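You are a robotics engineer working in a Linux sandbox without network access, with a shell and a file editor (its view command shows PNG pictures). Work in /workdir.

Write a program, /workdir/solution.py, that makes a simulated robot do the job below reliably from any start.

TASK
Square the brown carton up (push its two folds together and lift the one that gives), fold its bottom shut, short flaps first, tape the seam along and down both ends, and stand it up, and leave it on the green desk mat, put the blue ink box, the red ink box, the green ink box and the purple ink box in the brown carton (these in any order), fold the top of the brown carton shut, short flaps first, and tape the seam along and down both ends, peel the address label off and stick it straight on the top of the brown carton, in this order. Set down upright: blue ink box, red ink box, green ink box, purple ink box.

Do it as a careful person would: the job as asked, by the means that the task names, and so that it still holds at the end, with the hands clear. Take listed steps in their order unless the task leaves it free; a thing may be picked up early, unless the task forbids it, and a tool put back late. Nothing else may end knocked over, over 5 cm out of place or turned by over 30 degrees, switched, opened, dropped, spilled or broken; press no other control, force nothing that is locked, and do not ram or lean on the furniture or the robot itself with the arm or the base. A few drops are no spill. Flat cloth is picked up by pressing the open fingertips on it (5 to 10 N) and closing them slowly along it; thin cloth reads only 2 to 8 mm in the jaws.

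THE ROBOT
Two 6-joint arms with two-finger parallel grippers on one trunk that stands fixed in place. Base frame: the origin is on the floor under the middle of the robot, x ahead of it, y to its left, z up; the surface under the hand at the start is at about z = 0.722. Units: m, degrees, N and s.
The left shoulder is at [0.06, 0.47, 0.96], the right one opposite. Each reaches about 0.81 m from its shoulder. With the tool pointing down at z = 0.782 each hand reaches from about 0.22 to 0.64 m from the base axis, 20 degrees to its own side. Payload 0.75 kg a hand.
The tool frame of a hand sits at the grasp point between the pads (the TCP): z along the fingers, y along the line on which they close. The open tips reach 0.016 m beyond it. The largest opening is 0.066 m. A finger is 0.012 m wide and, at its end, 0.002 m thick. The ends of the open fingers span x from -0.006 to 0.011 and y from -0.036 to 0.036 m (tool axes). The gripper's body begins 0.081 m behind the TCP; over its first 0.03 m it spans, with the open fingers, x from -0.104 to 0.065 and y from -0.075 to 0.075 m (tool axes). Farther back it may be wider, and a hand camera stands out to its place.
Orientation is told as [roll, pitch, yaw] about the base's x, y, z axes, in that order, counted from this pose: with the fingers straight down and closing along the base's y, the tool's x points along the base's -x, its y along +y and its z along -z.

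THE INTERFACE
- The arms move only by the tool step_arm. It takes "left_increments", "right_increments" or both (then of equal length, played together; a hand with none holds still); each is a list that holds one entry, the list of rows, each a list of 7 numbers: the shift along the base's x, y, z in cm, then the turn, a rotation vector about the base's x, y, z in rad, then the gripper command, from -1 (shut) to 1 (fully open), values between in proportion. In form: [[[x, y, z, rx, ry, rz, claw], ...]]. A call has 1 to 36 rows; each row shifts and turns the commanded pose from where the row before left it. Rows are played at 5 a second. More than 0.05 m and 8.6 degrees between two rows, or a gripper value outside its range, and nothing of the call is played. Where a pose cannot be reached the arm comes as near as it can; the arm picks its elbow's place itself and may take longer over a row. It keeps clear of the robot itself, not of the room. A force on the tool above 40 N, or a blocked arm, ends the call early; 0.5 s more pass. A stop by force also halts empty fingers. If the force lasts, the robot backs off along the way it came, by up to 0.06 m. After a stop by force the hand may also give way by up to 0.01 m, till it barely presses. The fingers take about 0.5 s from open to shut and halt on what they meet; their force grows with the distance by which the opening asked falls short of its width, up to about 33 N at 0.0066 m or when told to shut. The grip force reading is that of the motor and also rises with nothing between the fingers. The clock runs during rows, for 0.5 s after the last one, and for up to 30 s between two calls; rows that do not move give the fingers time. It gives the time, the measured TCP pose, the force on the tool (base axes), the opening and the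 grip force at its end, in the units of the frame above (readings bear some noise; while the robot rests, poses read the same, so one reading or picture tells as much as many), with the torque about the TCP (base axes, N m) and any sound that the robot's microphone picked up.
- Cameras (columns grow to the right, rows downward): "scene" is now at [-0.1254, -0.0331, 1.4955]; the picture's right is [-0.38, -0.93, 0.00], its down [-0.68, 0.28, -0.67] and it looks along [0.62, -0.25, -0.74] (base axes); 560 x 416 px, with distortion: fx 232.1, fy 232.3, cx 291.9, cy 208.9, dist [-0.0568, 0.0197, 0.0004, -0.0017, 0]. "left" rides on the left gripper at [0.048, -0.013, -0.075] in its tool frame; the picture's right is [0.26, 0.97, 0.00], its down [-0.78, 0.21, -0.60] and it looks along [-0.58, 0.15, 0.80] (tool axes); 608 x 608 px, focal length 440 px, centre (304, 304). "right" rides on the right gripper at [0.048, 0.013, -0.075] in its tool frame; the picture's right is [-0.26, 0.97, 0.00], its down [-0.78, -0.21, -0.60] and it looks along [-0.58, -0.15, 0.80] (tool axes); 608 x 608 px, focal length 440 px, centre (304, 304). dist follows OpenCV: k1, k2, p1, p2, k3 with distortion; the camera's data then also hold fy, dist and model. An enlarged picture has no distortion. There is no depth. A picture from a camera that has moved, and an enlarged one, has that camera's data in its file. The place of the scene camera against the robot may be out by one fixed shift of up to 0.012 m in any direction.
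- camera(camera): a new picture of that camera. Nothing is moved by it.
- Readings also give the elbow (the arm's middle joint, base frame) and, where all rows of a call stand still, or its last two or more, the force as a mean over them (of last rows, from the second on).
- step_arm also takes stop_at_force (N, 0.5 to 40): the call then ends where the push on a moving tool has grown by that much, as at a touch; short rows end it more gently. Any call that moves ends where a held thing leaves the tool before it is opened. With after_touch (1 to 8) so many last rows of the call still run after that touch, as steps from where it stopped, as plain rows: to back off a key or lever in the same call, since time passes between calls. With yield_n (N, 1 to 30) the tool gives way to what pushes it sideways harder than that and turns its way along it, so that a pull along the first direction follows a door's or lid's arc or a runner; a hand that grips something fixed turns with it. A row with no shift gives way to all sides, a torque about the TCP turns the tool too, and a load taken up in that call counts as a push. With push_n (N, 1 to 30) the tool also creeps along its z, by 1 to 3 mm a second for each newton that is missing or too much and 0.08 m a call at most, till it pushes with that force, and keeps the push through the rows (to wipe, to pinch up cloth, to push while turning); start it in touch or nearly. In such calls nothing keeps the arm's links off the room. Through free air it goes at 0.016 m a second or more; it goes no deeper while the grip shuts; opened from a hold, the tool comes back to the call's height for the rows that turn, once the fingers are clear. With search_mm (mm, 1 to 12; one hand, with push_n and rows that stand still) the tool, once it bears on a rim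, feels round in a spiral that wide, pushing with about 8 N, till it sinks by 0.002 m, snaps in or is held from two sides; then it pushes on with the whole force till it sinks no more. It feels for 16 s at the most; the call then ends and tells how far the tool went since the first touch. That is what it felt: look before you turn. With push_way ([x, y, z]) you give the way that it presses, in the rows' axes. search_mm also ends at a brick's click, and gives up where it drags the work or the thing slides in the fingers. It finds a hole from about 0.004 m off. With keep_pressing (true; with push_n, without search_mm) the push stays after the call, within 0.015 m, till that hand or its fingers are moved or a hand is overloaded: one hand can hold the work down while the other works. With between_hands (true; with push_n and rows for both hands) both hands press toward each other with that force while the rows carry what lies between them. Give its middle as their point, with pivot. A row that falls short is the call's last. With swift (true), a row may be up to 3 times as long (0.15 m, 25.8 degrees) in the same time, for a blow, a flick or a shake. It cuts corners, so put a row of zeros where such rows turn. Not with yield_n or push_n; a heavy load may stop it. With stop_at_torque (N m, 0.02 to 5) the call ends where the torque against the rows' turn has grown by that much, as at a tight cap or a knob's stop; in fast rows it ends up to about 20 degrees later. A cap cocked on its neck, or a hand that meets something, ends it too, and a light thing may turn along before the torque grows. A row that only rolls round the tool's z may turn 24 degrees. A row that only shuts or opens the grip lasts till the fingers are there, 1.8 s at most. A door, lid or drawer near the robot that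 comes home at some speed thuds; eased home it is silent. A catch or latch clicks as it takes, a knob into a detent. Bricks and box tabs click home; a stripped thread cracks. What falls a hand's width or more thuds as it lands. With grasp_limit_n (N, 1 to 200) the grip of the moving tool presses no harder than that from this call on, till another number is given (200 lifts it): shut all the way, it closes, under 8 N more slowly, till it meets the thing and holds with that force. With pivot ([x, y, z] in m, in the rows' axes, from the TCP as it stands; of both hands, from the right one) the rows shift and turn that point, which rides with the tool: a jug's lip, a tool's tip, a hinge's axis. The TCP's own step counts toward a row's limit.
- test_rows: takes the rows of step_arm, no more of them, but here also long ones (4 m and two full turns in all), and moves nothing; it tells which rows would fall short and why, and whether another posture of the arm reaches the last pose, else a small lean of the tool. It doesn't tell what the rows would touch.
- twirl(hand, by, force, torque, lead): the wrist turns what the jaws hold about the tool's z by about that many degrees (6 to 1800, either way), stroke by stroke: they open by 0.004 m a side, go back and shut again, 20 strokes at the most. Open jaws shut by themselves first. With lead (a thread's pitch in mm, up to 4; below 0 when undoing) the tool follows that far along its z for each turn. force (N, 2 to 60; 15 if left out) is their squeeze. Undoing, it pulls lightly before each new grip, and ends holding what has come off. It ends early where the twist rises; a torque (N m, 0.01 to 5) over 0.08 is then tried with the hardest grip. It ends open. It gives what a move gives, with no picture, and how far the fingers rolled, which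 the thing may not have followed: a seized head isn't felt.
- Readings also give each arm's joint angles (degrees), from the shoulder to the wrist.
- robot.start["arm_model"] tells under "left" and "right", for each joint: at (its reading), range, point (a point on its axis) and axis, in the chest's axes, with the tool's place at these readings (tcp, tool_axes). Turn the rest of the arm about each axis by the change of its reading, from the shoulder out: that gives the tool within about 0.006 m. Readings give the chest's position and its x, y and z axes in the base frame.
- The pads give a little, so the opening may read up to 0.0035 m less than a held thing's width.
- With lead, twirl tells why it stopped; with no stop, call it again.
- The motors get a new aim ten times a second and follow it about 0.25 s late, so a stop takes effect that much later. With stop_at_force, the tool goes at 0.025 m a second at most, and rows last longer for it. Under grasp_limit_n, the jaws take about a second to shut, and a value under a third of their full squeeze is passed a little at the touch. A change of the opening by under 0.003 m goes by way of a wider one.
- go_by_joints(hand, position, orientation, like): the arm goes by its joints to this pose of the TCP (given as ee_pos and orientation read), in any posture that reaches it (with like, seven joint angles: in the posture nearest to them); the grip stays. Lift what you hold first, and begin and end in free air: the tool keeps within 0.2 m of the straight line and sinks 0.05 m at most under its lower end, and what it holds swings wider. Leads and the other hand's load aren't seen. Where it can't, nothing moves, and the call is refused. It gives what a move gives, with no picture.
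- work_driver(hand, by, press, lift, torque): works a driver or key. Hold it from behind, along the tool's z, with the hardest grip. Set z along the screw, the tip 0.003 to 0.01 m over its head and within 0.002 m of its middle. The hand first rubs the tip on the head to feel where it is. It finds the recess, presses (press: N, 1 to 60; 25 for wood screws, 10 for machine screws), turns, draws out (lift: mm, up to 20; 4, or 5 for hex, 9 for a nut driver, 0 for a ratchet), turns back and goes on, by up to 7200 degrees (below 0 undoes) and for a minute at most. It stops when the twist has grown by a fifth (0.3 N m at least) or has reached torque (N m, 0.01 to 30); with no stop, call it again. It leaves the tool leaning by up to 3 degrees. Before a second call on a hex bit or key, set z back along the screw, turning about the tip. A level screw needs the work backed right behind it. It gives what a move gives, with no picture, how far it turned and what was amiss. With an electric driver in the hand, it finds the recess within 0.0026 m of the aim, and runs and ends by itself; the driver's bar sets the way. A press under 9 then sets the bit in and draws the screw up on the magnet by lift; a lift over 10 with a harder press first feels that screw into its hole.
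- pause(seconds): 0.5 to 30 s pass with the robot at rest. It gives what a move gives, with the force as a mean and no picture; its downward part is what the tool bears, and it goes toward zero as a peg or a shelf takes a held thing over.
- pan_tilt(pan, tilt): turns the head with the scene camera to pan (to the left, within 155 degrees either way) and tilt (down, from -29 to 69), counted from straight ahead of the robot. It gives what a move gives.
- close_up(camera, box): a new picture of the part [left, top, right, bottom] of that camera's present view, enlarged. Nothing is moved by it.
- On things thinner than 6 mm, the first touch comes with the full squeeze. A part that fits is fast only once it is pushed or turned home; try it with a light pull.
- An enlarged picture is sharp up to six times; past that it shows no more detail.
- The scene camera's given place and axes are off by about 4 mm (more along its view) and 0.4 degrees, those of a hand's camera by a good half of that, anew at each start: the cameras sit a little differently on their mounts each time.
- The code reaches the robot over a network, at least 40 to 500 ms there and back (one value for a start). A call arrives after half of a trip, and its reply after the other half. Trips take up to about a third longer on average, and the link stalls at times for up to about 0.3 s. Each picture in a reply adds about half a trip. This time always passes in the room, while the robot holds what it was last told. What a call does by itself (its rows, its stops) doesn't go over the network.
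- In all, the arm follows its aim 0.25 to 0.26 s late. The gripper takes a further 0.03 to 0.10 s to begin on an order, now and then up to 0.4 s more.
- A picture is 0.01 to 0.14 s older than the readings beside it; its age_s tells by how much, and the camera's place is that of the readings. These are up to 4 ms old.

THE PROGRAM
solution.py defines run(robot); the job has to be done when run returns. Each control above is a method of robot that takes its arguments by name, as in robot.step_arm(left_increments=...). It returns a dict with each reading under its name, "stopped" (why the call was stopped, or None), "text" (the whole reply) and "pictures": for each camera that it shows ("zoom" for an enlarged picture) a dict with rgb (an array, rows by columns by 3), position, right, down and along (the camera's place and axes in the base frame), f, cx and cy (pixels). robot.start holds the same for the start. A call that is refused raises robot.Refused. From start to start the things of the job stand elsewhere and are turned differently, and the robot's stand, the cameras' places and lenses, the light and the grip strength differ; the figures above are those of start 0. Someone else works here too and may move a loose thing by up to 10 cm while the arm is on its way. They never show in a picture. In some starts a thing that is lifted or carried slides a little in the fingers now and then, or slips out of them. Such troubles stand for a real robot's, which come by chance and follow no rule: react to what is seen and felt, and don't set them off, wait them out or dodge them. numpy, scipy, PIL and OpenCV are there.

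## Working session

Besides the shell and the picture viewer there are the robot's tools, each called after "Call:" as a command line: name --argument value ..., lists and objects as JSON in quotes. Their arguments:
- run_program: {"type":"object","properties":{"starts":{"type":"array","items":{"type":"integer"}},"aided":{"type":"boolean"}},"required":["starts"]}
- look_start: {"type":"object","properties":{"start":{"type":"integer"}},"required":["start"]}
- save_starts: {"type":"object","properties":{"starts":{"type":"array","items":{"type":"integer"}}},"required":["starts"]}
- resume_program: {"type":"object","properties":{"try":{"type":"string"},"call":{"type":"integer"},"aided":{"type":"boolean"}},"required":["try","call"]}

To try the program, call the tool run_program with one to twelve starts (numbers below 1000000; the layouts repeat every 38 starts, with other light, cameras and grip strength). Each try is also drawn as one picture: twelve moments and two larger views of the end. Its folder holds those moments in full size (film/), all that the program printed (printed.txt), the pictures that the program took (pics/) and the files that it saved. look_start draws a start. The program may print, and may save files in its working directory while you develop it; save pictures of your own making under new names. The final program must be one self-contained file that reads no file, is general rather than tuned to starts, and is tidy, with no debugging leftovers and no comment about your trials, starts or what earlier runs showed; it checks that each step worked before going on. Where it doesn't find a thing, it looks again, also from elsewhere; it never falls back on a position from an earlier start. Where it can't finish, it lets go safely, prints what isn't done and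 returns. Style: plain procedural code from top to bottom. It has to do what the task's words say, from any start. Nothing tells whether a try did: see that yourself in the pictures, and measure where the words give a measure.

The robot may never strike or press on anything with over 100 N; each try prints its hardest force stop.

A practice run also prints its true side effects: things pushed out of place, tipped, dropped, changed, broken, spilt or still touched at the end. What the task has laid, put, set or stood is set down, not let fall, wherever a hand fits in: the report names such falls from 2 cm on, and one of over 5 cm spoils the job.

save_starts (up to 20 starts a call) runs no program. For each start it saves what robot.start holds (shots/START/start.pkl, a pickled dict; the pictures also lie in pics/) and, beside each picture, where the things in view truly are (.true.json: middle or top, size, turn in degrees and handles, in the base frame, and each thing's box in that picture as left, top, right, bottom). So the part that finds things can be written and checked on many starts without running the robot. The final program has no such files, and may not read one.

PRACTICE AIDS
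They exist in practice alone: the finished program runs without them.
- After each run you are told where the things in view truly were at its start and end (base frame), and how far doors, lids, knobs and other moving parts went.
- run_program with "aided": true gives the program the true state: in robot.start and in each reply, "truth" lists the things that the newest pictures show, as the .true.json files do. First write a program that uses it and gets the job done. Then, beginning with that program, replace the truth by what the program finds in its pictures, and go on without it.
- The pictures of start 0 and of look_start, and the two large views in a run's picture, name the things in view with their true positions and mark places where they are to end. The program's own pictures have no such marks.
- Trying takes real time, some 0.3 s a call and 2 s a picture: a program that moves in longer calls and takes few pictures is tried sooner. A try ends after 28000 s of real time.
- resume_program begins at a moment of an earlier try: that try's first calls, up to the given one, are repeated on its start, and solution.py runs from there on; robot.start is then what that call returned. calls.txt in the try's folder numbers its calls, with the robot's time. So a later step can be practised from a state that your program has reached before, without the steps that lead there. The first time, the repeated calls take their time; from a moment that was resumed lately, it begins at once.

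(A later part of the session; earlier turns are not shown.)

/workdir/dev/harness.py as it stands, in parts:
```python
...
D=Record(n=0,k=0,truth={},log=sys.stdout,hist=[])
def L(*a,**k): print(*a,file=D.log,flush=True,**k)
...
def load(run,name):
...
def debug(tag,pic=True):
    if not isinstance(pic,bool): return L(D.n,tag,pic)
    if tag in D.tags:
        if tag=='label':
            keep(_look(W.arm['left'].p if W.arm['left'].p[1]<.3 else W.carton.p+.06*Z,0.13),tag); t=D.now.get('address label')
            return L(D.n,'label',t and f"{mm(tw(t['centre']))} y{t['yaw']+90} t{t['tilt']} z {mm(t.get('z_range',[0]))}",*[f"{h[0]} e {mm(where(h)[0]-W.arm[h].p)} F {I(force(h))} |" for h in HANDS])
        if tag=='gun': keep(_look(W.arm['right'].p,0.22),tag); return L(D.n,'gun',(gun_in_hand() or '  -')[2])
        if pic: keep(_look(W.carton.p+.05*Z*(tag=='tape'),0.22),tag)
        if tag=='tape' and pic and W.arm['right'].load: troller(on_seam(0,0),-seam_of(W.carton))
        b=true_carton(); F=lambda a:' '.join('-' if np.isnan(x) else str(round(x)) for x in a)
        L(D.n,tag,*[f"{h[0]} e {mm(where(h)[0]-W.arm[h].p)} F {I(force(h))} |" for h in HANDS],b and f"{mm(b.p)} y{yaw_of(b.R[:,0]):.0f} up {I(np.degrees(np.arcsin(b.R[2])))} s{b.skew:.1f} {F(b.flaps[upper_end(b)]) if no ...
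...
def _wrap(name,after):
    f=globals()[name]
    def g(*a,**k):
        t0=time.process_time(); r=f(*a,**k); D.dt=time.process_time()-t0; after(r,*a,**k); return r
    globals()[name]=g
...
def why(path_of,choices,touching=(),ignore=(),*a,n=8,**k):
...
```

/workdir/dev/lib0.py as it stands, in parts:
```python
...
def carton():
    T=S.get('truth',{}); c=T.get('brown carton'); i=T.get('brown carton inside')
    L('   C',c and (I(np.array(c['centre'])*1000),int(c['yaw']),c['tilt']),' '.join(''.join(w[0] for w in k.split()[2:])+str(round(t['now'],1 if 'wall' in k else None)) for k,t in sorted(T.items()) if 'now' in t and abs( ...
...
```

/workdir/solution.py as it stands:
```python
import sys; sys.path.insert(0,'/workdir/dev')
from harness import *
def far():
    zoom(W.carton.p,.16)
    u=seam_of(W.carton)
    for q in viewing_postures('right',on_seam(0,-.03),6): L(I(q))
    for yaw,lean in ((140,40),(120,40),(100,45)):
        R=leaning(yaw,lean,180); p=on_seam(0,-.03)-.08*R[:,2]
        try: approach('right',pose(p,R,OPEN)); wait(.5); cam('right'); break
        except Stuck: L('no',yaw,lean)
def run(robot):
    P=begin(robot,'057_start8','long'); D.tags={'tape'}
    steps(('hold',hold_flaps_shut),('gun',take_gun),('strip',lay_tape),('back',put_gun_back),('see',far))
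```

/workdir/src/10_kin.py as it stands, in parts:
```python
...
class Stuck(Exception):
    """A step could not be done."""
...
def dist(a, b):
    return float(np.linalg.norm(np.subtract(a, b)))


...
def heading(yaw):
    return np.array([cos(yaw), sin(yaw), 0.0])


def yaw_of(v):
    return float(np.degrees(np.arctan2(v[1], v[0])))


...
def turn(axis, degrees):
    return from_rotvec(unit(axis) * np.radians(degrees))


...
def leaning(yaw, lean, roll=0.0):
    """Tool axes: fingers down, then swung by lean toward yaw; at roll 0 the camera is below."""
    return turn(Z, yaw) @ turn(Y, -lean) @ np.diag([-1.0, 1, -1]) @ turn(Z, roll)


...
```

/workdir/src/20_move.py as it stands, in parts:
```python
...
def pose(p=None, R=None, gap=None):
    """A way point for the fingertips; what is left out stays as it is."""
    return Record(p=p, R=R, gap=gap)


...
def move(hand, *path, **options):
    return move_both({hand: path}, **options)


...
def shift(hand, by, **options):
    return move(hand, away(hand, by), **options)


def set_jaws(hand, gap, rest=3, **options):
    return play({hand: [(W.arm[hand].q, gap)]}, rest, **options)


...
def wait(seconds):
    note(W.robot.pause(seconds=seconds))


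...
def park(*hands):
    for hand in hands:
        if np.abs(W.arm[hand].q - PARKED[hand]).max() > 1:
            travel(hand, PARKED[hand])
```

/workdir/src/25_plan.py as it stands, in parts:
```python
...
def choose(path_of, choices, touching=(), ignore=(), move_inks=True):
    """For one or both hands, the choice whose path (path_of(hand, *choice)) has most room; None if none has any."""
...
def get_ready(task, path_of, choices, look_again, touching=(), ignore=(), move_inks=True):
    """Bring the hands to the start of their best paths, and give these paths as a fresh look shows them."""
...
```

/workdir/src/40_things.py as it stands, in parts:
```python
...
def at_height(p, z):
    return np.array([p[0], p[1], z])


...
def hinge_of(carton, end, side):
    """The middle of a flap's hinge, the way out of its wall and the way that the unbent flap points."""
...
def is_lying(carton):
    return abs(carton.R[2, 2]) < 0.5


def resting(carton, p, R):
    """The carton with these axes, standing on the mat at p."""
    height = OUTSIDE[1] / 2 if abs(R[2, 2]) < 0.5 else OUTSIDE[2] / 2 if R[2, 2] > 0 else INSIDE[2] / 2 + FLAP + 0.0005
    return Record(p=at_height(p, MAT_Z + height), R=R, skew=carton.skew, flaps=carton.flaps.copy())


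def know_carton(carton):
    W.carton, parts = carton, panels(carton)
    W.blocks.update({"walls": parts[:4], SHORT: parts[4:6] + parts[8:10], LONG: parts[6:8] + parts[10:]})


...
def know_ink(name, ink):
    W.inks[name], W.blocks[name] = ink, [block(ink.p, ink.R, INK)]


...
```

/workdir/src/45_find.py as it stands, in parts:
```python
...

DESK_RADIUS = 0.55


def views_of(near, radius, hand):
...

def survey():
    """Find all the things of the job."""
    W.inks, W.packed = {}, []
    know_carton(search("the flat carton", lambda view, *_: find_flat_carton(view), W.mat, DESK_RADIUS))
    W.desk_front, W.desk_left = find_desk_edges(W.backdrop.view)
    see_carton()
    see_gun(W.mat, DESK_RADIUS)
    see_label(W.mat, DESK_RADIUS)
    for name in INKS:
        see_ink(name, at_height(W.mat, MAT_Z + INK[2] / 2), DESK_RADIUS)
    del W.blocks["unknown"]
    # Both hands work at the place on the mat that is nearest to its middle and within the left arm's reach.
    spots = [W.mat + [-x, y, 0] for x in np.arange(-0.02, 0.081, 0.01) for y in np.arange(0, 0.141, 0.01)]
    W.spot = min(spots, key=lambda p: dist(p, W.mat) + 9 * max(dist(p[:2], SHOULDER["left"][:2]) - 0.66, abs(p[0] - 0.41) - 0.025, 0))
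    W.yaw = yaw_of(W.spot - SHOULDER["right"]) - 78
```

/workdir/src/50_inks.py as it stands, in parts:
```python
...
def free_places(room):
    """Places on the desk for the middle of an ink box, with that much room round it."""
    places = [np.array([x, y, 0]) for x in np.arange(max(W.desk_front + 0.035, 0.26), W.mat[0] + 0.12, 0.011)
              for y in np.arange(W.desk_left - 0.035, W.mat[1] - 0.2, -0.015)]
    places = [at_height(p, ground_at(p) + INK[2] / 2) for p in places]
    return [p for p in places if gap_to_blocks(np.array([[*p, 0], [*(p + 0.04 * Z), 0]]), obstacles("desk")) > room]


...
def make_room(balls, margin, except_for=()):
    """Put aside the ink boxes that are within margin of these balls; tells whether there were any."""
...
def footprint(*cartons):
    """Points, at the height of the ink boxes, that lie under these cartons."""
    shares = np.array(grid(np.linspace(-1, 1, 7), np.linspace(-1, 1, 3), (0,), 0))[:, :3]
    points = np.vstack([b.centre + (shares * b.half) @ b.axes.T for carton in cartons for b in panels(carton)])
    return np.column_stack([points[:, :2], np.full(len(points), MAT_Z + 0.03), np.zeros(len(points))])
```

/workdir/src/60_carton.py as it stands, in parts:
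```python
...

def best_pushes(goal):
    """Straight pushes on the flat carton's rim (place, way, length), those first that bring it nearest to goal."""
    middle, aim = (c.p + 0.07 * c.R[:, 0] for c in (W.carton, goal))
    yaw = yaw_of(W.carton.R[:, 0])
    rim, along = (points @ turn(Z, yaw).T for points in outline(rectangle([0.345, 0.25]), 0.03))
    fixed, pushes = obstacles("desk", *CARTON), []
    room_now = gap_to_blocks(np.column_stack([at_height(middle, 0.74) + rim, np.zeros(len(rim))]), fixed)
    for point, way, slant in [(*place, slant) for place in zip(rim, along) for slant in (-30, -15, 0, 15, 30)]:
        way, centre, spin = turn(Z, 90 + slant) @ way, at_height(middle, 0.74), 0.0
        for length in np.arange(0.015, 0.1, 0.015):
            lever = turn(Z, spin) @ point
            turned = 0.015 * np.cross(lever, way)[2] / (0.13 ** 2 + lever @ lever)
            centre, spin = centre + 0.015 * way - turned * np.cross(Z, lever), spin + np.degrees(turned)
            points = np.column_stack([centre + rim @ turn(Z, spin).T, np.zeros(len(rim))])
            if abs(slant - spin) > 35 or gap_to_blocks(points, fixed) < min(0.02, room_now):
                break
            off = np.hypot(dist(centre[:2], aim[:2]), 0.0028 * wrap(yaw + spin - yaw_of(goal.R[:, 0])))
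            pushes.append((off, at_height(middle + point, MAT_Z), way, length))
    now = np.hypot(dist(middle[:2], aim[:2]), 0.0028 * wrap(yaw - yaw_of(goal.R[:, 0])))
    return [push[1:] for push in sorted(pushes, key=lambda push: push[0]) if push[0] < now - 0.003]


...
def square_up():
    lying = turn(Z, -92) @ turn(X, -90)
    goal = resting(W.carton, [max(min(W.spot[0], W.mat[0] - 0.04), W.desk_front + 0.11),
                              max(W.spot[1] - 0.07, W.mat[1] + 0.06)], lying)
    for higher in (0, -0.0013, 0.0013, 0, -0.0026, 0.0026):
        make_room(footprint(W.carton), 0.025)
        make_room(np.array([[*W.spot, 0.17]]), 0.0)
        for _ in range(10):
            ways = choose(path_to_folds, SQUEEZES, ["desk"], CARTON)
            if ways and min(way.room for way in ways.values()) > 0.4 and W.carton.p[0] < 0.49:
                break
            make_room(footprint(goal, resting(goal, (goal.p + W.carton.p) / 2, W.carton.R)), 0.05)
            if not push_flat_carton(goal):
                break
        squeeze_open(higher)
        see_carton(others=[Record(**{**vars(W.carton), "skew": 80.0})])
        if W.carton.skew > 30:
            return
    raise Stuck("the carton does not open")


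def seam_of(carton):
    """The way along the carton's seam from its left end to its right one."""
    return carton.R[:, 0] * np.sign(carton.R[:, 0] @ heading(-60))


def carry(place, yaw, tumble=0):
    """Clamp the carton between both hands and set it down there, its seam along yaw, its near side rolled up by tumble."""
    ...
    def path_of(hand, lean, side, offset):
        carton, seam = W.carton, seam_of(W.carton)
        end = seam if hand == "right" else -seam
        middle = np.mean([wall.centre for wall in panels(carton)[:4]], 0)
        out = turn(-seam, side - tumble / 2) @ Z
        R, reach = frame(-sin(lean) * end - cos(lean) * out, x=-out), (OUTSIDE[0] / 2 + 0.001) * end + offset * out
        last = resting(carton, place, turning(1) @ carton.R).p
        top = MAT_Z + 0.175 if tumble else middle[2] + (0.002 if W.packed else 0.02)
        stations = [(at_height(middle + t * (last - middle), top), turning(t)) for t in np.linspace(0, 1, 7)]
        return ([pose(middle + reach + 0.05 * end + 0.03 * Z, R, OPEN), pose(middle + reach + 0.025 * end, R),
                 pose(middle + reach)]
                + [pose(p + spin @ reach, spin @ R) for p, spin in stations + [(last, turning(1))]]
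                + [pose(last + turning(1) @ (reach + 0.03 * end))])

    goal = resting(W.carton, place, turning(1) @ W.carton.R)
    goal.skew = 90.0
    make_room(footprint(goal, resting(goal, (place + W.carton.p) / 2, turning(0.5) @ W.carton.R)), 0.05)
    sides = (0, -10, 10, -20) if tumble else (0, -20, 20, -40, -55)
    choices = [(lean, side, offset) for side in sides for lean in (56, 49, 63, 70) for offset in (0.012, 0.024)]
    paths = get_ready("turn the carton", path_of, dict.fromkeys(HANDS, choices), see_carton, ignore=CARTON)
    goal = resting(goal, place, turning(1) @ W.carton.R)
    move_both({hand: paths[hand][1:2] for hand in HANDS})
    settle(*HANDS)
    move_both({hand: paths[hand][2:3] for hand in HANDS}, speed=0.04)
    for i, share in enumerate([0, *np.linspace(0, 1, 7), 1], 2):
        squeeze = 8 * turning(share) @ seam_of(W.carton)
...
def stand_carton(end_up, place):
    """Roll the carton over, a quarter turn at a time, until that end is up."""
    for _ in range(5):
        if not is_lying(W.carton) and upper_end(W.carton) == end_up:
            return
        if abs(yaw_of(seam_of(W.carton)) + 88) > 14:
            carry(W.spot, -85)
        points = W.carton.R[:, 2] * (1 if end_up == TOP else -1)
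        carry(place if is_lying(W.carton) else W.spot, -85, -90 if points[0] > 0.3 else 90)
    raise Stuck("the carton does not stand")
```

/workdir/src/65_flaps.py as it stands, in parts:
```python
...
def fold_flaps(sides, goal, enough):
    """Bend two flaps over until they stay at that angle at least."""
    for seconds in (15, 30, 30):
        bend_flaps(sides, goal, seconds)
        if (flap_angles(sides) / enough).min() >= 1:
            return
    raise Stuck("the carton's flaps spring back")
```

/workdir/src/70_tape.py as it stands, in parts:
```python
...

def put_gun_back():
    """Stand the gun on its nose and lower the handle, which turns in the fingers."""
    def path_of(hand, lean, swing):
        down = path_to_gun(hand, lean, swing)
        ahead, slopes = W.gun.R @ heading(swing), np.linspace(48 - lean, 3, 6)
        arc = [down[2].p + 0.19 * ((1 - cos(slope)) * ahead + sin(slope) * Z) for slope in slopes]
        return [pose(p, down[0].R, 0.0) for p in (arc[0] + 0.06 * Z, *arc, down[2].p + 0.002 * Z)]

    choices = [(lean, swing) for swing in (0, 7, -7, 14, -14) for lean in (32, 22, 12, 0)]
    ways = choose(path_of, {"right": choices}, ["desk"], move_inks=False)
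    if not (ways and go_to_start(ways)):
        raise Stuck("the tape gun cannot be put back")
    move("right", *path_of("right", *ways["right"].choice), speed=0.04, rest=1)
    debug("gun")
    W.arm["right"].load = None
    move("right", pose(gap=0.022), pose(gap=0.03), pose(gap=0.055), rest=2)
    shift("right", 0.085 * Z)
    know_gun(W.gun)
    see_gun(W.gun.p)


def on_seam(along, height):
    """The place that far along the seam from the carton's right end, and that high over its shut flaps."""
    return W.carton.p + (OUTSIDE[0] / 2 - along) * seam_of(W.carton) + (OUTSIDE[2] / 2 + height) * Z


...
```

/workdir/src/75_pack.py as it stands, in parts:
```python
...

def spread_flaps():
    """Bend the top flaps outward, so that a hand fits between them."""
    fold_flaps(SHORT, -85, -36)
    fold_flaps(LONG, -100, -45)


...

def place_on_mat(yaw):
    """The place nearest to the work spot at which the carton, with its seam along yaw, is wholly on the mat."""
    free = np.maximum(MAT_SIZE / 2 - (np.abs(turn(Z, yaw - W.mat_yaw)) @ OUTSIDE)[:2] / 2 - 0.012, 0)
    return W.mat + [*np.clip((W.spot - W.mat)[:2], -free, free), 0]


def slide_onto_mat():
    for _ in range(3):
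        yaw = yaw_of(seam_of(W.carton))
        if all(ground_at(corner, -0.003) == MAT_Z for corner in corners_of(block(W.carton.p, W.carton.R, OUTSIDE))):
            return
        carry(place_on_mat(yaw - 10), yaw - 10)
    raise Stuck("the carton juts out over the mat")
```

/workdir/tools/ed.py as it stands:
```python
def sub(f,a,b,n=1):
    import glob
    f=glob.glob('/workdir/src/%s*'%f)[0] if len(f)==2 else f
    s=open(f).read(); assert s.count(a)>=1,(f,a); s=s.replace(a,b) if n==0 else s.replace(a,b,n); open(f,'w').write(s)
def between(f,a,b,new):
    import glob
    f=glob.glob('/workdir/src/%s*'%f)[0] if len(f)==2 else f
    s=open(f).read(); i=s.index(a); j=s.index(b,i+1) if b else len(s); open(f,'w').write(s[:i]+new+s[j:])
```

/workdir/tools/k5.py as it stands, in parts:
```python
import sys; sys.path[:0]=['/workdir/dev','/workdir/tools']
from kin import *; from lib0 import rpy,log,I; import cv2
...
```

```bash
cd /workdir && sed -i "s/t.get('z_range',\[0\])/t['foot_top_z']/" dev/harness.py && cat tools/dry.py tools/build.py
```

```text
"dry run of solution.py with a fake robot (ideal arms, last picture and truth of the mark's run)"
import sys,os,glob,pickle,runpy
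sys.path.insert(0,'/workdir/dev'); os.makedirs('/tmp/dry',exist_ok=True); os.chdir('/tmp/dry')
import harness as H, numpy as np
from scipy.spatial.transform import Rotation
class Fake:
    Refused=Exception
    @property
    def start(s): return {'truth':list(s.last()[1].values())}
    def last(s):
        fs=[f for f in glob.glob(f'/workdir/runs/{H.D.run}*/s*.pkl') if int(f.split('/')[-1].split('_')[1])<=H.D.n0] or ['/workdir/runs/025_start18/s01_59_.pkl']
        return pickle.load(open(sorted(fs)[-1],'rb'))
    def __getattr__(s,name):
        def f(**kw):
            r=dict(H.W.reading); r['stopped']=None; r['text']=''; r.pop('truth',None); r.pop('heard',None)
            for h in H.HANDS:
                q=H.W.arm[h].q
                if name=='go_by_joints' and kw['hand']==h: q=np.delete(kw['like'],2)*H.JOINT_SIGN[h]
                r[h+'_joint angles']=np.insert(q*H.JOINT_SIGN[h],2,0); r[h+'_finger_gap']=H.W.arm[h].gap
                c=H.clearance(h,q)
                if c<0 and name=='step_arm': print('  call',H.D.n,h,'clearance',round(c*1000))
            if name in('camera','close_up'):
                v=s.last()[0]; pic=dict(rgb=v.rgb,position=v.p,right=v.R[:,0],down=v.R[:,1],along=v.R[:,2],f=v.f[0],cx=v.centre[0],cy=v.centre[1])
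                return {'pictures':{k:pic for k in('zoom','scene','left','right')}}
            return r
        return f
runpy.run_path('/workdir/solution.py')['run'](Fake()); print('dry ok, calls',H.D.n)
import glob
def source(): return '\n\n'.join(open(f).read() for f in sorted(glob.glob('/workdir/src/*.py')))
if __name__=='__main__': open('/workdir/solution.py','w').write(source())
```

```bash
cd /workdir && cat > src/90_run.py <<'E'
# ---------------------------------------------------------------- the job

def shut_bottom():
    stand_carton(BOTTOM, W.spot)
    fold_flaps(SHORT, 160, 75)
    carry(W.spot, W.yaw)
    fold_flaps(LONG, 90, 42)


def stand_up():
    stand_carton(TOP, place_on_mat(-85))
    carry(W.spot, W.yaw)


def shut_top():
    fold_flaps(SHORT, 130, 60)
    fold_flaps(LONG, 90, 42)


def run(robot):
    pass
E
cat >> dev/harness.py <<'E'
def plan():
    return [('square',square_up),('up',lambda:stand_carton(BOTTOM,W.spot)),('short',lambda:fold_flaps(SHORT,160,75)),('yaw',lambda:carry(W.spot,W.yaw)),('long',lambda:fold_flaps(LONG,90,42)),
     ('tape',tape_seam),('stand',stand_up),('spread',spread_flaps),('pack',pack_inks),('short2',lambda:fold_flaps(SHORT,130,60)),('long2',lambda:fold_flaps(LONG,90,42)),('tape2',tape_seam),
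     ('peel',peel_label),('lay',lay_label),('press',press_label),('slide',slide_onto_mat),('end',lambda:park(*HANDS))]
def part(after=None,upto='end'):
    p=plan(); n=[x[0] for x in p]
    return p[(n.index(after)+1 if after in n else 0):n.index(upto)+1]
E
cat > tools/dry.py <<'E'
"dry run of the whole plan on ideal arms without vision: dry.py layouts.. [-v]"
import sys,os,glob,pickle,json,io,time,traceback
sys.path.insert(0,'/workdir/dev'); os.makedirs('/tmp/dry',exist_ok=True); os.chdir('/tmp/dry')
import harness as H, numpy as np
from harness import *
V='-v' in sys.argv
class Fake:
    class Refused(Exception): pass
    t=0
    def __getattr__(s,name):
        def f(**kw):
            r=dict(W.reading); r['stopped']=None; r.pop('heard',None); D.n+=1
            s.t+=.3+kw.get('seconds',.5)+max([len(v[0])/5 for k,v in kw.items() if 'increments' in k]+[0])
            for h in HANDS:
                q=W.arm[h].q
                if name=='go_by_joints' and kw['hand']==h: q=np.delete(kw['like'],2)*JOINT_SIGN[h]
                r[h+'_joint angles']=np.insert(q*JOINT_SIGN[h],2,0); r[h+'_finger_gap']=W.arm[h].gap
            r['clock']=round(s.t+time.process_time()-s.c0)
            return r
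        return f
def layout(s):
    T={}
    for f in glob.glob(f'/workdir/shots/{s}/pics/*.true.json'):
        t=json.load(open(f)); T.update({x['name']:x for x in (t if isinstance(t,list) else t['things'])})
    load('057_start8','survey'); W.robot=Fake(); W.robot.c0=time.process_time(); D.n=0
    m=np.array(T['green desk mat']['top']); d=m-W.mat; W.mat,W.mat_yaw=m,0; W.blocks['sheet'][0].centre+=d
    W.desk_front,W.desk_left=m[0]-.19,m[1]+.406
    th=lambda k,o=0:Record(p=np.array(T[k]['centre']),R=turn(Z,T[k]['yaw']+o))
    def search(what,*a):
        if 'flat' in what: c=th('brown carton'); return resting(Record(skew=2.,flaps=np.zeros((2,4))),c.p,c.R@turn(X,-90))
        if 'gun' in what: return th('red tape gun') if 'red tape gun' in T else Record(p=m+[.04,-.32,.027],R=np.eye(3))
        if 'label' in what: return th('address label',90) if 'address label' in T else Record(p=m+[.11,.3,.073],R=np.eye(3))
        n=what.split()[1]
        if n in W.inks: return W.inks[n]
        if n+' ink box' in T: return th(n+' ink box')
        return Record(p=max(free_places(.04),key=lambda p:min(dist(p,t['centre']) for k,t in T.items() if 'ink' in k)*(p[1]>m[1]+.25)),R=np.eye(3))
    H.search=search; H.find_desk_edges=lambda v:(W.desk_front,W.desk_left); W.blocks['unknown']=[]
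    for n in INKS: del W.blocks[n]
    H.survey()
def see_carton(flaps=(),others=(),**k):
    if others and W.carton.skew==2: W.carton.skew=88.; know_carton(W.carton)
def pushed(goal): know_carton(goal); W.robot.t+=40; return False
H.see_carton=see_carton; H.push_flat_carton=pushed; H.holds_ink=H.holds_gun=H.shows_tape=lambda *a:True; H.look=H.hand_look=lambda *a:None; H.label_over_carton=lambda g:g
H._wrap('choose',H._chosen)
for s in [int(a) for a in sys.argv[1:] if a!='-v'] or range(38):
    D.log=sys.stdout if V else io.StringIO(); layout(s); out=[]
    for name,f in H.plan():
        try: t0=W.reading['clock'] if out else 0; f(); wait(.5); out.append(f"{name}{W.reading['clock']-t0}"); L('==',name)
        except Stuck as e:
            out=[f"FAIL {name} {e}",*[f'{t.name}:{t.lineno}' for t in traceback.extract_tb(e.__traceback__)[1:] if t.name not in('g','<lambda>')]]
            if not V: out+=['\n']+[l[:260] for l in D.log.getvalue().split('\n')[-3:] if 'why' in l]
            break
    print(s,W.reading['clock'],*(out if V or 'FAIL' in out[0] or len(sys.argv)==2 else ()),flush=True)
E
python3 tools/dry.py 8 -v 2>&1 | cut -c1-220 | tail -70
```

```text
0 choose path_to_ink l(1,0,0.066) r1.00 0s
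5 choose set_ink_down l(359 181 751,-45,0.085) r1.00 0s
10 choose path_to_folds None 0s
10 choose path_to_folds l(45,90,0) r0.45 r(30,90,0) r1.00 0s
10 choose path_to_ink l(1,0,0.066) r1.00 0s
15 choose set_ink_down l(260 91 751,0,0.085) r1.00 0s
20 choose path_to_ink l(0,30,0.055) r1.00 0s
25 choose set_ink_down l(392 106 751,-20,0.085) r0.77 0s
30 choose path_to_folds l(45,90,0) r0.45 r(30,90,0) r1.00 0s
30 choose path_to_ink l(0,0,0.066) r0.97 0s
35 choose set_ink_down l(260 91 751,0,0.085) r1.00 0s
40 choose path_to_ink l(0,15,0.066) r1.00 0s
45 choose set_ink_down l(392 121 751,-20,0.085) r0.94 0s
50 choose path_to_folds l(45,90,0) r0.45 r(30,90,0) r1.00 0s
50 choose path_to_ink l(0,0,0.066) r0.97 0s
55 choose set_ink_down l(260 91 751,0,0.085) r1.00 0s
60 choose path_to_ink l(0,0,0.066) r1.00 0s
65 choose set_ink_down l(392 121 751,0,0.085) r0.98 0s
70 choose path_to_folds l(41,90,0) r0.54 r(30,90,0) r1.00 0s
== square
102 choose carry l(56,10,0.024) r1.00 r(56,0,0.012) r1.00 1s
== up
117 choose bend_flaps l(50,0,-1) r0.33 r(50,0,1) r0.33 1s
== short
145 choose carry l(63,0,0.024) r1.00 r(49,-55,0.024) r0.97 0s
== yaw
160 choose bend_flaps l(50,20,1) r1.00 r(50,0,1) r1.00 0s
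== long
180 choose hold_flaps_shut l(50,0) r1.00 0s
185 choose path_to_gun r(0,5) r1.00 0s
191 choose lay_tape r(-5,55) r1.00 0s
207 choose hold_carton_down l(0.11,70,58) r1.00 0s
218 choose put_gun_back r(0,7) r0.95 0s
223 choose is_taped r(25,10,0) r1.00 0s
== tape
226 choose carry None 0s
   why l (56,0,0.012)wrist0.4 (56,0,0.024)wrist0.2 (49,0,0.012)wrist-0.4 (49,0,0.024)wrist-0.4 (63,0,0.012)deck0.8 (63,0,0.024)wrist1.4 (70,0,0.012)deck-0.4 (70,0,0.024)deck0.7
   why r (56,0,0.012)reach (56,0,0.024)reach (49,0,0.012)reach (49,0,0.024)reach (63,0,0.012)reach (63,0,0.024)reach (70,0,0.012)reach (70,0,0.024)reach
8 582 FAIL stand there is no room to turn the carton stand_up:11 stand_carton:188 carry:166 get_ready:86
```

```bash
cd /workdir && PYTHONPATH=tools python3 - <<'E'
from ed import *
sub('60','pose(middle + reach + 0.05 * end + 0.03 * Z, R, OPEN), pose(middle + reach + 0.025 * end, R)','pose(middle + reach + 0.028 * end + 0.03 * out, R, OPEN), pose(middle + reach + 0.02 * end, R)')
sub('60','(reach + 0.03 * end))])','(reach + 0.025 * end))])')
E
python3 tools/dry.py 8 -v 2>&1 | cut -c1-250 | sed -n '/== tape$/,$p'
```

```text
== tape
228 choose carry l(63,0,0.024) r1.00 r(49,-55,0.012) r1.00 0s
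244 choose carry l(56,-20,0.024) r0.94 r(56,0,0.012) r1.00 0s
258 choose carry None 0s
   why l (56,0,0.012)feeder-2.9 (56,0,0.024)feeder-2.5 (49,0,0.012)feeder-2.6 (49,0,0.024)feeder-1.5 (63,0,0.012)feeder-2.6 (63,0,0.024)feeder-3.1 (70,0,0.012)feeder-3.1 (70,0,0.024)feeder-2.6
   why r (56,0,0.012)J51.9 (56,0,0.024)J51.8 (49,0,0.012)J51.6 (49,0,0.024)J51.5 (63,0,0.012)J52.2 (63,0,0.024)J52.0 (70,0,0.012)gun1.9 (70,0,0.024)J52.2
8 671 FAIL stand there is no room to turn the carton stand_up:11 stand_carton:190 carry:166 get_ready:86
```

```bash
cd /workdir && PYTHONPATH=tools python3 - <<'E'
from ed import *
sub('60','sides = (0, -10, 10, -20) if','sides = (0, -10, 10, -20, -30) if')
sub('75','def place_on_mat(yaw):\n    """The place nearest to the work spot at','def place_on_mat(near, yaw):\n    """The nearest place at')
sub('75','(W.spot - W.mat)','(near - W.mat)'); sub('75','place_on_mat(yaw - 10)','place_on_mat(W.carton.p, yaw - 10)')
sub('90','place_on_mat(-85)','place_on_mat(np.array([W.spot[0], W.mat[1], MAT_Z]), -85)')
E
python3 tools/dry.py 8 -v 2>&1 | cut -c1-250 | sed -n '/== tape$/,$p'
```

```text
== tape
228 choose carry l(63,0,0.024) r1.00 r(49,-55,0.012) r1.00 0s
244 choose carry l(56,-20,0.024) r0.94 r(56,0,0.012) r1.00 0s
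258 choose carry l(56,-20,0.012) r0.29 r(56,0,0.024) r1.00 1s
   why l (56,0,0.012)feeder-1.3 (56,0,0.024)feeder-1.4 (49,0,0.012)feeder-0.4 (49,0,0.024)wrist-0.3 (63,0,0.012)feeder-1.7 (63,0,0.024)feeder-2.1 (70,0,0.012)feeder-1.5 (70,0,0.024)feeder-1.6
   why r (56,0,0.012)gun1.0 (56,0,0.024)J51.0 (49,0,0.012)J51.0 (49,0,0.024)J50.8 (63,0,0.012)gun0.6 (63,0,0.024)gun0.9 (70,0,0.012)gun0.3 (70,0,0.024)gun0.4
258 choose path_to_ink l(0,0,0.066) r0.97 0s
263 choose set_ink_down l(337 121 751,0,0.085) r0.52 0s
263 choose set_ink_down l(403 61 751,-90,0.085) r0.22 0s
263 choose set_ink_down l(337 106 751,0,0.085) r1.00 0s
268 choose path_to_ink l(1,30,0.066) r0.97 0s
273 choose set_ink_down l(260 181 751,180,0.085) r1.00 0s
279 choose carry l(56,-10,0.024) r0.26 r(56,0,0.024) r1.00 1s
   why l (56,0,0.012)feeder-1.3 (56,0,0.024)feeder-1.4 (49,0,0.012)feeder-0.4 (49,0,0.024)wrist-0.3 (63,0,0.012)feeder-1.7 (63,0,0.024)feeder-2.1 (70,0,0.012)feeder-1.5 (70,0,0.024)feeder-1.6
   why r (56,0,0.012)gun1.0 (56,0,0.024)J51.0 (49,0,0.012)J51.0 (49,0,0.024)J50.8 (63,0,0.012)gun0.6 (63,0,0.024)gun0.9 (70,0,0.012)gun0.3 (70,0,0.024)gun0.4
279 choose path_to_ink l(0,0,0.066) r1.00 0s
285 choose set_ink_down l(315 136 751,0,0.085) r0.98 0s
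290 choose carry l(56,-10,0.024) r0.26 r(56,0,0.024) r1.00 1s
   why l (56,0,0.012)feeder-1.3 (56,0,0.024)feeder-1.4 (49,0,0.012)feeder-0.4 (49,0,0.024)wrist-0.3 (63,0,0.012)feeder-1.7 (63,0,0.024)feeder-2.1 (70,0,0.012)feeder-1.5 (70,0,0.024)feeder-1.6
   why r (56,0,0.012)gun1.0 (56,0,0.024)J51.0 (49,0,0.012)J51.0 (49,0,0.024)J50.8 (63,0,0.012)gun0.6 (63,0,0.024)gun0.9 (70,0,0.012)gun0.3 (70,0,0.024)gun0.4
306 choose carry l(49,20,0.024) r0.18 r(49,-55,0.024) r1.00 0s
   why l (56,0,0.012)deck-1.0 (56,0,0.024)deck-1.0 (49,0,0.012)deck-0.8 (49,0,0.024)deck-0.8 (63,0,0.012)deck-2.3 (63,0,0.024)deck-1.1 (70,0,0.012)deck-3.7 (70,0,0.024)deck-2.4
   why r (56,0,0.012)reach (56,0,0.024)reach (49,0,0.012)reach (49,0,0.024)reach (63,0,0.012)reach (63,0,0.024)reach (70,0,0.012)reach (70,0,0.024)reach
== stand
322 choose bend_flaps l(0,-20,-1) r1.00 r(0,-20,-1) r1.00 1s
341 choose bend_flaps l(0,48,1) r1.00 r(0,20,1) r1.00 0s
== spread
363 choose path_to_ink l(0,15,0.066) r1.00 0s
368 choose set_ink_down l(260 46 751,300,0.085) r1.00 0s
375 choose path_to_ink r(0,15,0.066) r0.72 0s
382 choose set_ink_down r(293 -344 753,90,0.085) r1.00 0s
388 choose path_to_ink r(0,0,0.066) r1.00 0s
393 choose set_ink_down None 0s
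8 1055 FAIL pack there is no room to set the blue ink box down pack_inks:29 pack_ink:19 set_ink_down:79
```

```bash
cd /workdir && python3 - <<'E'
s=open('tools/dry.py').read()
s=s.replace("for s in [int(a) for a in sys.argv[1:] if a!='-v'] or range(38):","for s in ([int(a) for a in sys.argv[1:] if a!='-v'] or range(38)) if __name__=='__main__' else ():")
open('tools/dry.py','w').write(s)
E
cat > /tmp/t3.py <<'E'
import sys; sys.path.insert(0,'/workdir/tools')
from dry import *
D.log=io.StringIO()
class Stop(Exception): pass
def fake(task,path_of,choices,look_again,touching=(),ignore=(),move_inks=True):
    r=choose(path_of,choices,touching,ignore,move_inks); raise Stop(min(w.room for w in r.values()) if r else 0)
H.get_ready=fake
def T(f,*a):
    try: f(*a)
    except Stop as e: return e.args[0]
def clean(s):
    layout(s)
    for n in INKS: W.blocks.pop(n)
    W.inks={}
def put(p,yaw,roll,flaps=((90,)*4,(0,)*4)): know_carton(resting(Record(skew=90.,flaps=np.array(flaps,float)),p,turn(Z,yaw)@turn(X,roll)))
if __name__=='__main__':
  for s in range(38):
    clean(s); print(s,I(100*W.mat[:2]),'L',I(100*(W.label.p-W.mat)[:2]),round(yaw_of(W.label.R[:,0])),'G',I(100*(W.gun.p-W.mat)[:2]),round(yaw_of(W.gun.R[:,0])),end=' | ')
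  print()
  for s in (8,21,34,11,4):
    clean(s); p=H.place_on_mat(np.array([W.spot[0],W.mat[1],MAT_Z]),-85); out=[]
    for yaw in (-85,-75,-65):
        for roll,t in ((90,90),(-90,-90)):
            put(p,yaw,roll); a=T(H.carry,p,yaw,t)
            put(W.spot,yaw,180); b=T(H.carry,p,yaw,t)
            out.append(f'{yaw}/{t}: {b:.1f},{a:.1f}')
    print(s,*out)
E
python3 /tmp/t3.py
```

```text
0 42 -19 L 9 33 -13 G 4 -32 0 | Traceback (most recent call last):
  File "/tmp/t3.py", line 18, in <module>
    clean(s); print(s,I(100*W.mat[:2]),'L',I(100*(W.label.p-W.mat)[:2]),round(yaw_of(W.label.R[:,0])),'G',I(100*(W.gun.p-W.mat)[:2]),round(yaw_of(W.gun.R[:,0])),end=' | ')
    ~~~~~^^^
  File "/tmp/t3.py", line 12, in clean
    layout(s)
    ~~~~~~^^^
  File "/workdir/tools/dry.py", line 39, in layout
    H.survey()
    ~~~~~~~~^^
  File "/workdir/src/45_find.py", line 70, in survey
    know_carton(search("the flat carton", lambda view, *_: find_flat_carton(view), W.mat, DESK_RADIUS))
                ~~~~~~^^^^^^^^^^^^^^^^^^^^^^^^^^^^^^^^^^^^^^^^^^^^^^^^^^^^^^^^^^^^^^^^^^^^^^^^^^^^^^^^
  File "/workdir/tools/dry.py", line 30, in search
    if 'flat' in what: c=th('brown carton'); return resting(Record(skew=2.,flaps=np.zeros((2,4))),c.p,c.R@turn(X,-90))
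                         ~~^^^^^^^^^^^^^^^^
  File "/workdir/tools/dry.py", line 28, in <lambda>
    th=lambda k,o=0:Record(p=np.array(T[k]['centre']),R=turn(Z,T[k]['yaw']+o))
                                      ~^^^
KeyError: 'brown carton'
```

```bash
cd /workdir && PYTHONPATH=tools python3 - <<'E'
from ed import *
sub('tools/dry.py',"    th=lambda","""    if 'brown carton' not in T:
        i=T['brown carton inside']; T['brown carton']=dict(centre=np.array(i['top'])+.05*heading(i['yaw']+90),yaw=i['yaw'])
    th=lambda""")
E
python3 /tmp/t3.py
```

```text
0 42 -19 L 9 33 -13 G 4 -32 0 | 1 42 -9 L 12 31 12 G 4 -32 0 | 2 47 -14 L 9 30 0 G 4 -32 0 | 3 42 -19 L 14 32 -32 G 4 -32 0 | 4 47 -24 L 8 29 -10 G 4 -32 0 | 5 42 -14 L 11 33 1 G 4 -32 0 | 6 42 -14 L 16 31 -6 G 4 -32 0 | 7 42 -19 L 9 32 -5 G 4 -32 0 | 8 37 -19 L 10 31 2 G 4 -32 0 | 9 42 -19 L 9 30 0 G 4 -32 0 | 10 47 -14 L 14 33 -6 G 4 -32 0 | 11 52 -24 L 9 30 -14 G 4 -32 0 | 12 42 -9 L 11 32 8 G 4 -32 0 | 13 47 -14 L 18 28 9 G 4 -32 0 | 14 42 -9 L 8 31 5 G 4 -32 0 | 15 47 -14 L 16 32 -4 G 4 -32 0 | 16 47 -14 L 19 29 -13 G 4 -32 0 | 17 42 -19 L 13 32 -18 G 4 -32 0 | 18 47 -9 L 16 31 -20 G 4 -32 0 | 19 47 -24 L 8 31 -4 G 4 -32 0 | 20 47 -14 L 11 28 -3 G 4 -32 0 | 21 42 -24 L 8 28 -3 G 4 -32 0 | 22 42 -19 L 9 30 0 G 4 -32 0 | 23 47 -14 L 10 30 -16 G 4 -32 0 | 24 42 -9 L 12 31 10 G 4 -32 0 | 25 52 -9 L 11 30 21 G 4 -32 0 | 26 42 -24 L 9 33 0 G 4 -32 0 | 27 42 -9 L 16 32 -17 G 4 -32 0 | 28 42 -9 L 11 32 4 G 4 -32 0 | 29 47 -24 L 14 30 2 G 4 -32 0 | 30 47 -24 L 14 28 6 G 4 -32 0 | 31 42 -19 L 14 30 -12 G 4 -32 0 | 32 47 -14 L 9 30 0 G 4 -32 0 | 33 47 -19 L 16 30 -10 G 4 -32 0 | 34 52 -24 L 9 28 -10 G 4 -32 0 | 35 42 -19 L 11 30 -7 G 7 -32 9 | 36 42 -19 L 7 33 -14 G 4 -32 0 | 37 42 -9 L 18 29 23 G 4 -32 0 | 
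8 -85/90: 1.0,0.4 -85/-90: 1.0,1.0 -75/90: 1.0,1.0 -75/-90: 1.0,0.7 -65/90: 1.0,0.0 -65/-90: 0.0,0.0
21 -85/90: 1.0,0.5 -85/-90: 1.0,0.8 -75/90: 1.0,1.0 -75/-90: 1.0,1.0 -65/90: 1.0,0.8 -65/-90: 0.8,0.7
34 -85/90: 0.4,0.0 -85/-90: 1.0,0.0 -75/90: 1.0,0.8 -75/-90: 1.0,0.7 -65/90: 0.0,0.0 -65/-90: 0.9,0.0
11 -85/90: 0.4,0.0 -85/-90: 1.0,0.0 -75/90: 1.0,0.8 -75/-90: 1.0,0.7 -65/90: 0.0,0.0 -65/-90: 0.9,0.0
4 -85/90: 1.0,1.0 -85/-90: 1.0,0.9 -75/90: 1.0,0.9 -75/-90: 1.0,0.9 -65/90: 0.7,0.7 -65/-90: 1.0,0.5
```

```bash
cd /workdir && PYTHONPATH=tools python3 - <<'E'
from ed import *
sub('60','''abs(yaw_of(seam_of(W.carton)) + 88) > 14:
            carry(W.spot, -85)''','''not -102 < yaw_of(seam_of(W.carton)) < -68:
            carry(W.spot, ROLLING_YAW)''')
sub('60','carry(place if is_lying(W.carton) else W.spot, -85,','carry(place, ROLLING_YAW,')
sub('60','def best_pushes','ROLLING_YAW = -76  # With the seam along this way, both hands can roll the carton over.\n\n\ndef best_pushes')
sub('90','MAT_Z]), -85)','MAT_Z]), ROLLING_YAW)')
E
cat > /tmp/t4.py <<'E'
import sys; sys.path.insert(0,'/tmp')
from t3 import *
for s in (8,21,34,4,0,14,25,2,33,18):
    clean(s); p=H.place_on_mat(np.array([W.spot[0],W.mat[1],MAT_Z]),-76); o={}
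    put(W.spot+[0,-.03,0],-92,-90,np.zeros((2,4))); o['up']=T(H.carry,W.spot,-76,90)
    put(W.spot,-76,180,np.zeros((2,4))); o['short']=T(H.bend_flaps,SHORT,160,1)
    put(W.spot,-76,180,((88,0)*2,(0,)*4)); o['yaw']=T(H.carry,W.spot,W.yaw)
    put(W.spot,W.yaw,180); o['back']=T(H.carry,W.spot,-76)
    put(p,-76,0); o['yaw2']=T(H.carry,W.spot,W.yaw)
    put(W.spot,W.yaw,0,np.full((2,4),90)); o['slide']=T(H.carry,H.place_on_mat(W.spot,W.yaw-10),W.yaw-10)
    o['peel']=T(H.peel_label)
    print(s,*[f'{k} {v:.1f}' for k,v in o.items()])
E
python3 /tmp/t4.py
```

```text
8 up 1.0 short 0.3 yaw 1.0 back 1.0 yaw2 0.0 slide 0.5 peel 1.0
21 up 1.0 short 0.3 yaw 1.0 back 1.0 yaw2 0.0 slide 0.2 peel 0.0
34 up 1.0 short 0.3 yaw 1.0 back 1.0 yaw2 0.6 slide 0.0 peel 1.0
4 up 1.0 short 0.3 yaw 1.0 back 1.0 yaw2 0.0 slide 0.1 peel 1.0
0 up 1.0 short 0.3 yaw 1.0 back 1.0 yaw2 0.1 slide 0.3 peel 1.0
14 up 1.0 short 0.3 yaw 1.0 back 1.0 yaw2 0.5 slide 0.6 peel 1.0
25 up 1.0 short 0.3 yaw 1.0 back 1.0 yaw2 0.0 slide 0.0 peel 1.0
2 up 1.0 short 0.3 yaw 1.0 back 1.0 yaw2 0.5 slide 0.6 peel 1.0
33 up 1.0 short 0.3 yaw 1.0 back 1.0 yaw2 0.8 slide 0.9 peel 1.0
18 up 1.0 short 0.3 yaw 1.0 back 1.0 yaw2 0.0 slide 0.3 peel 1.0
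```

```bash
cd /workdir && cat > /tmp/t5.py <<'E'
import sys; sys.path.insert(0,'/tmp')
from t3 import *
def gunload():
    balls = np.array([(*(ROLL + 0.027 * heading(yaw)), 0.033) for yaw in range(0, 360, 60)]+ [(0.115, -0.033, 0, 0.036), (-0.09, -0.017, 0, 0.02), (-0.14, -0.017, 0, 0.02)])
    balls[:, :3] = (balls[:, :3] - GUN_GRIP) @ GUN_HOLD
    return Record(mass=0.4, centre=(0.03 * X - GUN_GRIP) @ GUN_HOLD, balls=balls,contact=(ROLLER - GUN_GRIP) @ GUN_HOLD)
def gts(ways): raise Stop(min(w.room for w in ways.values()))
H.go_to_start=gts
def T2(f,*a):
    try: return T(f,*a)
    except Stuck: return 0
def top(p,yaw):
    o={}; F=lambda s,l:((90,)*4,(s,l)*2)
    put(p,yaw,0,F(0,0)); o['sS']=T(H.bend_flaps,SHORT,-85,1)
    put(p,yaw,0,F(-48,0)); o['sL']=T(H.bend_flaps,LONG,-100,1)
    put(p,yaw,0,F(-48,-58)); o['S']=T(H.bend_flaps,SHORT,130,1)
    put(p,yaw,0,F(76,-58)); o['L']=T(H.bend_flaps,LONG,90,1)
    put(p,yaw,0,F(86,53)); o['hold']=T(H.hold_flaps_shut)
    put(p,yaw,0,F(90,90)); o['down']=T(H.hold_carton_down); o['look']=T(H.is_taped); o['peel']=T(H.peel_label)
    W.arm['left'].R=leaning(0,70,90); o['lay']=T(H.lay_label); o['press']=T(H.press_label)
    W.arm['right'].load=gunload(); o['tape']=T2(H.lay_tape); W.arm['right'].load=None
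    return ' '.join(f'{k} {v:.1f}' for k,v in o.items() if v<.8)
if __name__=='__main__':
  for s in (8,21,34,4,0,14,25,33):
    clean(s); print(s,I(100*W.mat[:2]),'spot',I(100*W.spot[:2]),round(W.yaw),top(W.spot,W.yaw))
    for yaw in (-35,-45):
        p=H.place_on_mat(W.spot,yaw); print('    ',I(100*p[:2]),yaw,top(p,yaw),flush=True)
E
python3 /tmp/t5.py
```

```text
8 37 -19 spot 39 -10 -30 S 0.0
     38 -12 -35 
     38 -13 -45 
21 42 -24 spot 39 -10 -30 peel 0.0
     41 -17 -35 
     41 -18 -45 sS 0.0
34 52 -24 spot 44 -10 -34 
     51 -17 -35 sS 0.0 sL 0.0 S 0.0 L 0.0 hold 0.0 down 0.0
     51 -18 -45 sS 0.0 sL 0.0 S 0.0 L 0.0 hold 0.0 down 0.0
4 47 -24 spot 39 -10 -30 
     46 -17 -35 sS 0.0 S 0.5 L 0.7 hold 0.3 down 0.7
     46 -18 -45 sS 0.0 sL 0.4 S 0.0 hold 0.7 down 0.0
0 42 -19 spot 39 -10 -30 
     41 -12 -35 
     41 -13 -45 
14 42 -9 spot 42 -8 -31 
     42 -8 -35 
     42 -8 -45 
25 52 -9 spot 44 -7 -32 S 0.8
     51 -7 -35 S 0.0
     51 -7 -45 sS 0.0 S 0.0 lay 0.1 tape 0.4
33 47 -19 spot 41 -9 -31 
     46 -12 -35 
     46 -13 -45 sS 0.0 lay 0.5
```

```bash
cd /workdir && PYTHONPATH=tools python3 - <<'E'
from ed import *
between('45','    # Both hands work at','','''    W.gun_home = W.gun
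    # The work is done as near to the mat's middle as both arms reach well.
    spots = [W.mat + [x, y, 0] for x in np.arange(-0.1, 0.051, 0.005) for y in np.arange(-0.05, 0.151, 0.005)]
    W.spot = min(spots, key=lambda p: 20 * max(dist(p[:2], SHOULDER["left"][:2]) - 0.715, dist(p[:2], SHOULDER["right"][:2]) - 0.565, 0)
                 + 5 * max(overhang(p, TAPING_YAW) + 0.01, 0) + dist(p[:2], (0.41, -0.11)))
''')
sub('45','def survey','''def overhang(p, yaw):
    """How far the carton would jut out over the mat's edge at that place, with its seam along yaw."""
    reach = np.abs((p - W.mat) @ turn(Z, W.mat_yaw)) + np.abs(turn(Z, yaw - W.mat_yaw)) @ OUTSIDE / 2
    return (reach[:2] - MAT_SIZE / 2).max()


def survey''')
sub('45','DESK_RADIUS = 0.55\n','DESK_RADIUS = 0.55\nROLLING_YAW, TAPING_YAW = -76, -34  # How the seam has to run for the hands to roll the carton over, and to tape it.\n')
between('60','ROLLING_YAW = ','def best_pushes','')
sub('60','''[max(min(W.spot[0], W.mat[0] - 0.04), W.desk_front + 0.11),
                              max(W.spot[1] - 0.07, W.mat[1] + 0.06)], lying)''','''[max(min(0.4, W.mat[0] - 0.04), W.desk_front + 0.11), max(-0.168, W.mat[1] + 0.06)], lying)''')
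between('75','def place_on_mat','','''def slide_onto_mat():
    """Push the shut carton by its left end until it is wholly on the mat."""
    def path_of(hand, lean, roll):
        seam = seam_of(W.carton)
        length = min(np.arange(0, 0.1, 0.004), key=lambda by: max(overhang(W.carton.p + by * seam, yaw_of(seam)), -0.012))
        p = on_seam(OUTSIDE[0], -0.055)
        return [pose(p - 0.03 * seam + 0.04 * Z, leaning(yaw_of(seam), lean, roll), OPEN), pose(p - 0.02 * seam), pose(p + length * seam)]

    for _ in range(3):
        if overhang(W.carton.p, yaw_of(seam_of(W.carton))) < -0.003:
            return
        choices = [(lean, roll) for roll in (180, 0) for lean in (56, 49, 63)]
        path = get_ready("slide the carton", path_of, {"left": choices}, see_carton, ignore=CARTON)["left"]
        move("left", *path, speed=0.04)
        move("left", path[1], path[0])
        see_carton()
    raise Stuck("the carton juts out over the mat")
''')
sub('75','def spread_flaps','''def drag_carton(place, yaw):
    """Pinch a long flap of the open carton and draw it to that place, with its seam along yaw."""
    def path_of(hand, side, lean, roll):
        hinge, out, up = hinge_of(W.carton, TOP, side)
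        seam = yaw_of(seam_of(W.carton))
        grip, R = hinge + (FLAP - 0.016) * up + CARD_THICKNESS / 2 * out, leaning(seam, lean, roll)
        stations = [(at_height(t * (place - W.carton.p), 0), turn(Z, t * (yaw - seam))) for t in np.linspace(0, 1, 5)]
        return [pose(grip + 0.05 * Z, R, 0.035)] + [pose(W.carton.p + by + spin @ (grip - W.carton.p), spin @ R) for by, spin in stations]

    for _ in range(4):
        if dist(W.carton.p[:2], place[:2]) < 0.01 and abs(yaw_of(seam_of(W.carton)) - yaw) < 4:
            return
        goal = resting(W.carton, place, turn(Z, yaw - yaw_of(seam_of(W.carton))) @ W.carton.R)
        make_room(footprint(goal), 0.03)
        choices = [(side, lean, roll) for lean in (0, -20, 20) for side in LONG for roll in (0, 180)]
        _, down, *onward = get_ready("draw the carton round", path_of, {"right": choices}, see_carton, ignore=CARTON)["right"]
        move("right", down, speed=0.06)
        set_jaws("right", 0.0)
        move("right", *onward, speed=0.04, spin_speed=15, rest=1)
        debug("carry")
        set_jaws("right", 0.035)
        shift("right", 0.07 * Z)
        know_carton(goal)
        see_carton()
    raise Stuck("the carton does not follow")


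def spread_flaps''')
between('90','def shut_bottom','def shut_top','''def shut_bottom():
    stand_carton(BOTTOM, W.spot)
    fold_flaps(SHORT, 160, 75)
    carry(W.spot, TAPING_YAW)
    fold_flaps(LONG, 90, 42)


def stand_up():
    stand_carton(TOP, np.array([np.clip(W.spot[0], W.mat[0] - 0.04, W.mat[0] + 0.04), *W.mat[1:]]))
    drag_carton(W.spot, TAPING_YAW)


''')
sub('dev/harness.py','W.yaw','TAPING_YAW',0)
sub('70','''def put_gun_back():''','''def put_gun_back():''')
E
cat > /tmp/t6.py <<'E'
import sys; sys.path.insert(0,'/tmp')
from t3 import *
H._wrap('choose',lambda r,*a,**k:why(*a,**k) if r is None or min(w.room for w in r.values())<.8 else 0)
def gts(ways): raise Stop(min(w.room for w in ways.values()))
H.go_to_start=gts
for s in (8,14,34):
    clean(s); D.log=sys.stdout; print(s,W.spot)
    put(W.spot,-34,0,((90,)*4,(-47,-56)*2))
    centre=np.array([0,0,INK_GRIP]); balls=np.column_stack([centre+CORNER_SIGNS*(INK/2-.008),np.full(8,.011)])
    W.arm['right'].load=Record(mass=.08,centre=centre,balls=balls,contact=centre); W.arm['right'].R=leaning(0,0)
    seam, floor = seam_of(W.carton), MAT_Z + 2 * CARD_THICKNESS
    places = [at_height(W.carton.p + along * seam + across * np.cross(Z, seam), floor + INK[2] / 2) for across in (0.027, -0.027) for along in (-0.041, 0.041)]
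    for p,n in zip(places,INKS):
        try: T(H.set_ink_down,'right',n,[(p,-34+y,.17) for y in (90,-90,0,180)])
        except Stuck: pass
        know_ink(n,Record(p=p,R=turn(Z,-34))); W.packed.append(n)
E
python3 /tmp/t6.py | sed 's/([0-9]* -[0-9]* [0-9]*,/(/g'
```

```text
8 [ 0.38  -0.12   0.722]
0 choose set_ink_down None 0s
   why r (56,0.17)(0, 2)-0.4 (-124,0.17)limit (-34,0.17)walls-0.5 (146,0.17)walls-0.5
0 choose set_ink_down None 0s
   why r (56,0.17)(0, 2)-0.4 (-124,0.17)(0, 2)-0.4 (-34,0.17)walls-0.5 (146,0.17)walls-0.5
0 choose set_ink_down None 0s
   why r (56,0.17)(0, 2)-0.4 (-124,0.17)limit (-34,0.17)walls-0.5 (146,0.17)walls-0.5
0 choose set_ink_down None 0s
   why r (56,0.17)(0, 2)-0.4 (-124,0.17)(0, 2)-0.4 (-34,0.17)walls-0.5 (146,0.17)walls-0.5
14 [ 0.41  -0.11   0.722]
0 choose set_ink_down None 0s
   why r (56,0.17)(0, 2)-0.4 (-124,0.17)limit (-34,0.17)walls-0.5 (146,0.17)walls-0.5
0 choose set_ink_down None 0s
   why r (56,0.17)(0, 2)-0.4 (-124,0.17)(0, 2)-0.4 (-34,0.17)walls-0.5 (146,0.17)walls-0.5
0 choose set_ink_down None 0s
   why r (56,0.17)(0, 2)-0.4 (-124,0.17)limit (-34,0.17)walls-0.5 (146,0.17)walls-0.5
0 choose set_ink_down None 0s
   why r (56,0.17)(0, 2)-0.4 (-124,0.17)(0, 2)-0.4 (-34,0.17)walls-0.5 (146,0.17)walls-0.5
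34 [ 0.46  -0.12   0.722]
0 choose set_ink_down None 0s
   why r (56,0.17)(0, 2)-0.4 (-124,0.17)(0, 2)-0.4 (-34,0.17)walls-0.5 (146,0.17)walls-0.5
0 choose set_ink_down None 0s
   why r (56,0.17)(0, 2)-0.4 (-124,0.17)(0, 2)-0.4 (-34,0.17)walls-0.5 (146,0.17)walls-0.5
0 choose set_ink_down None 0s
   why r (56,0.17)(0, 2)-0.4 (-124,0.17)(0, 2)-0.4 (-34,0.17)walls-0.5 (146,0.17)walls-0.5
0 choose set_ink_down None 0s
   why r (56,0.17)(0, 2)-0.4 (-124,0.17)(0, 2)-0.4 (-34,0.17)walls-0.5 (146,0.17)walls-0.5
```

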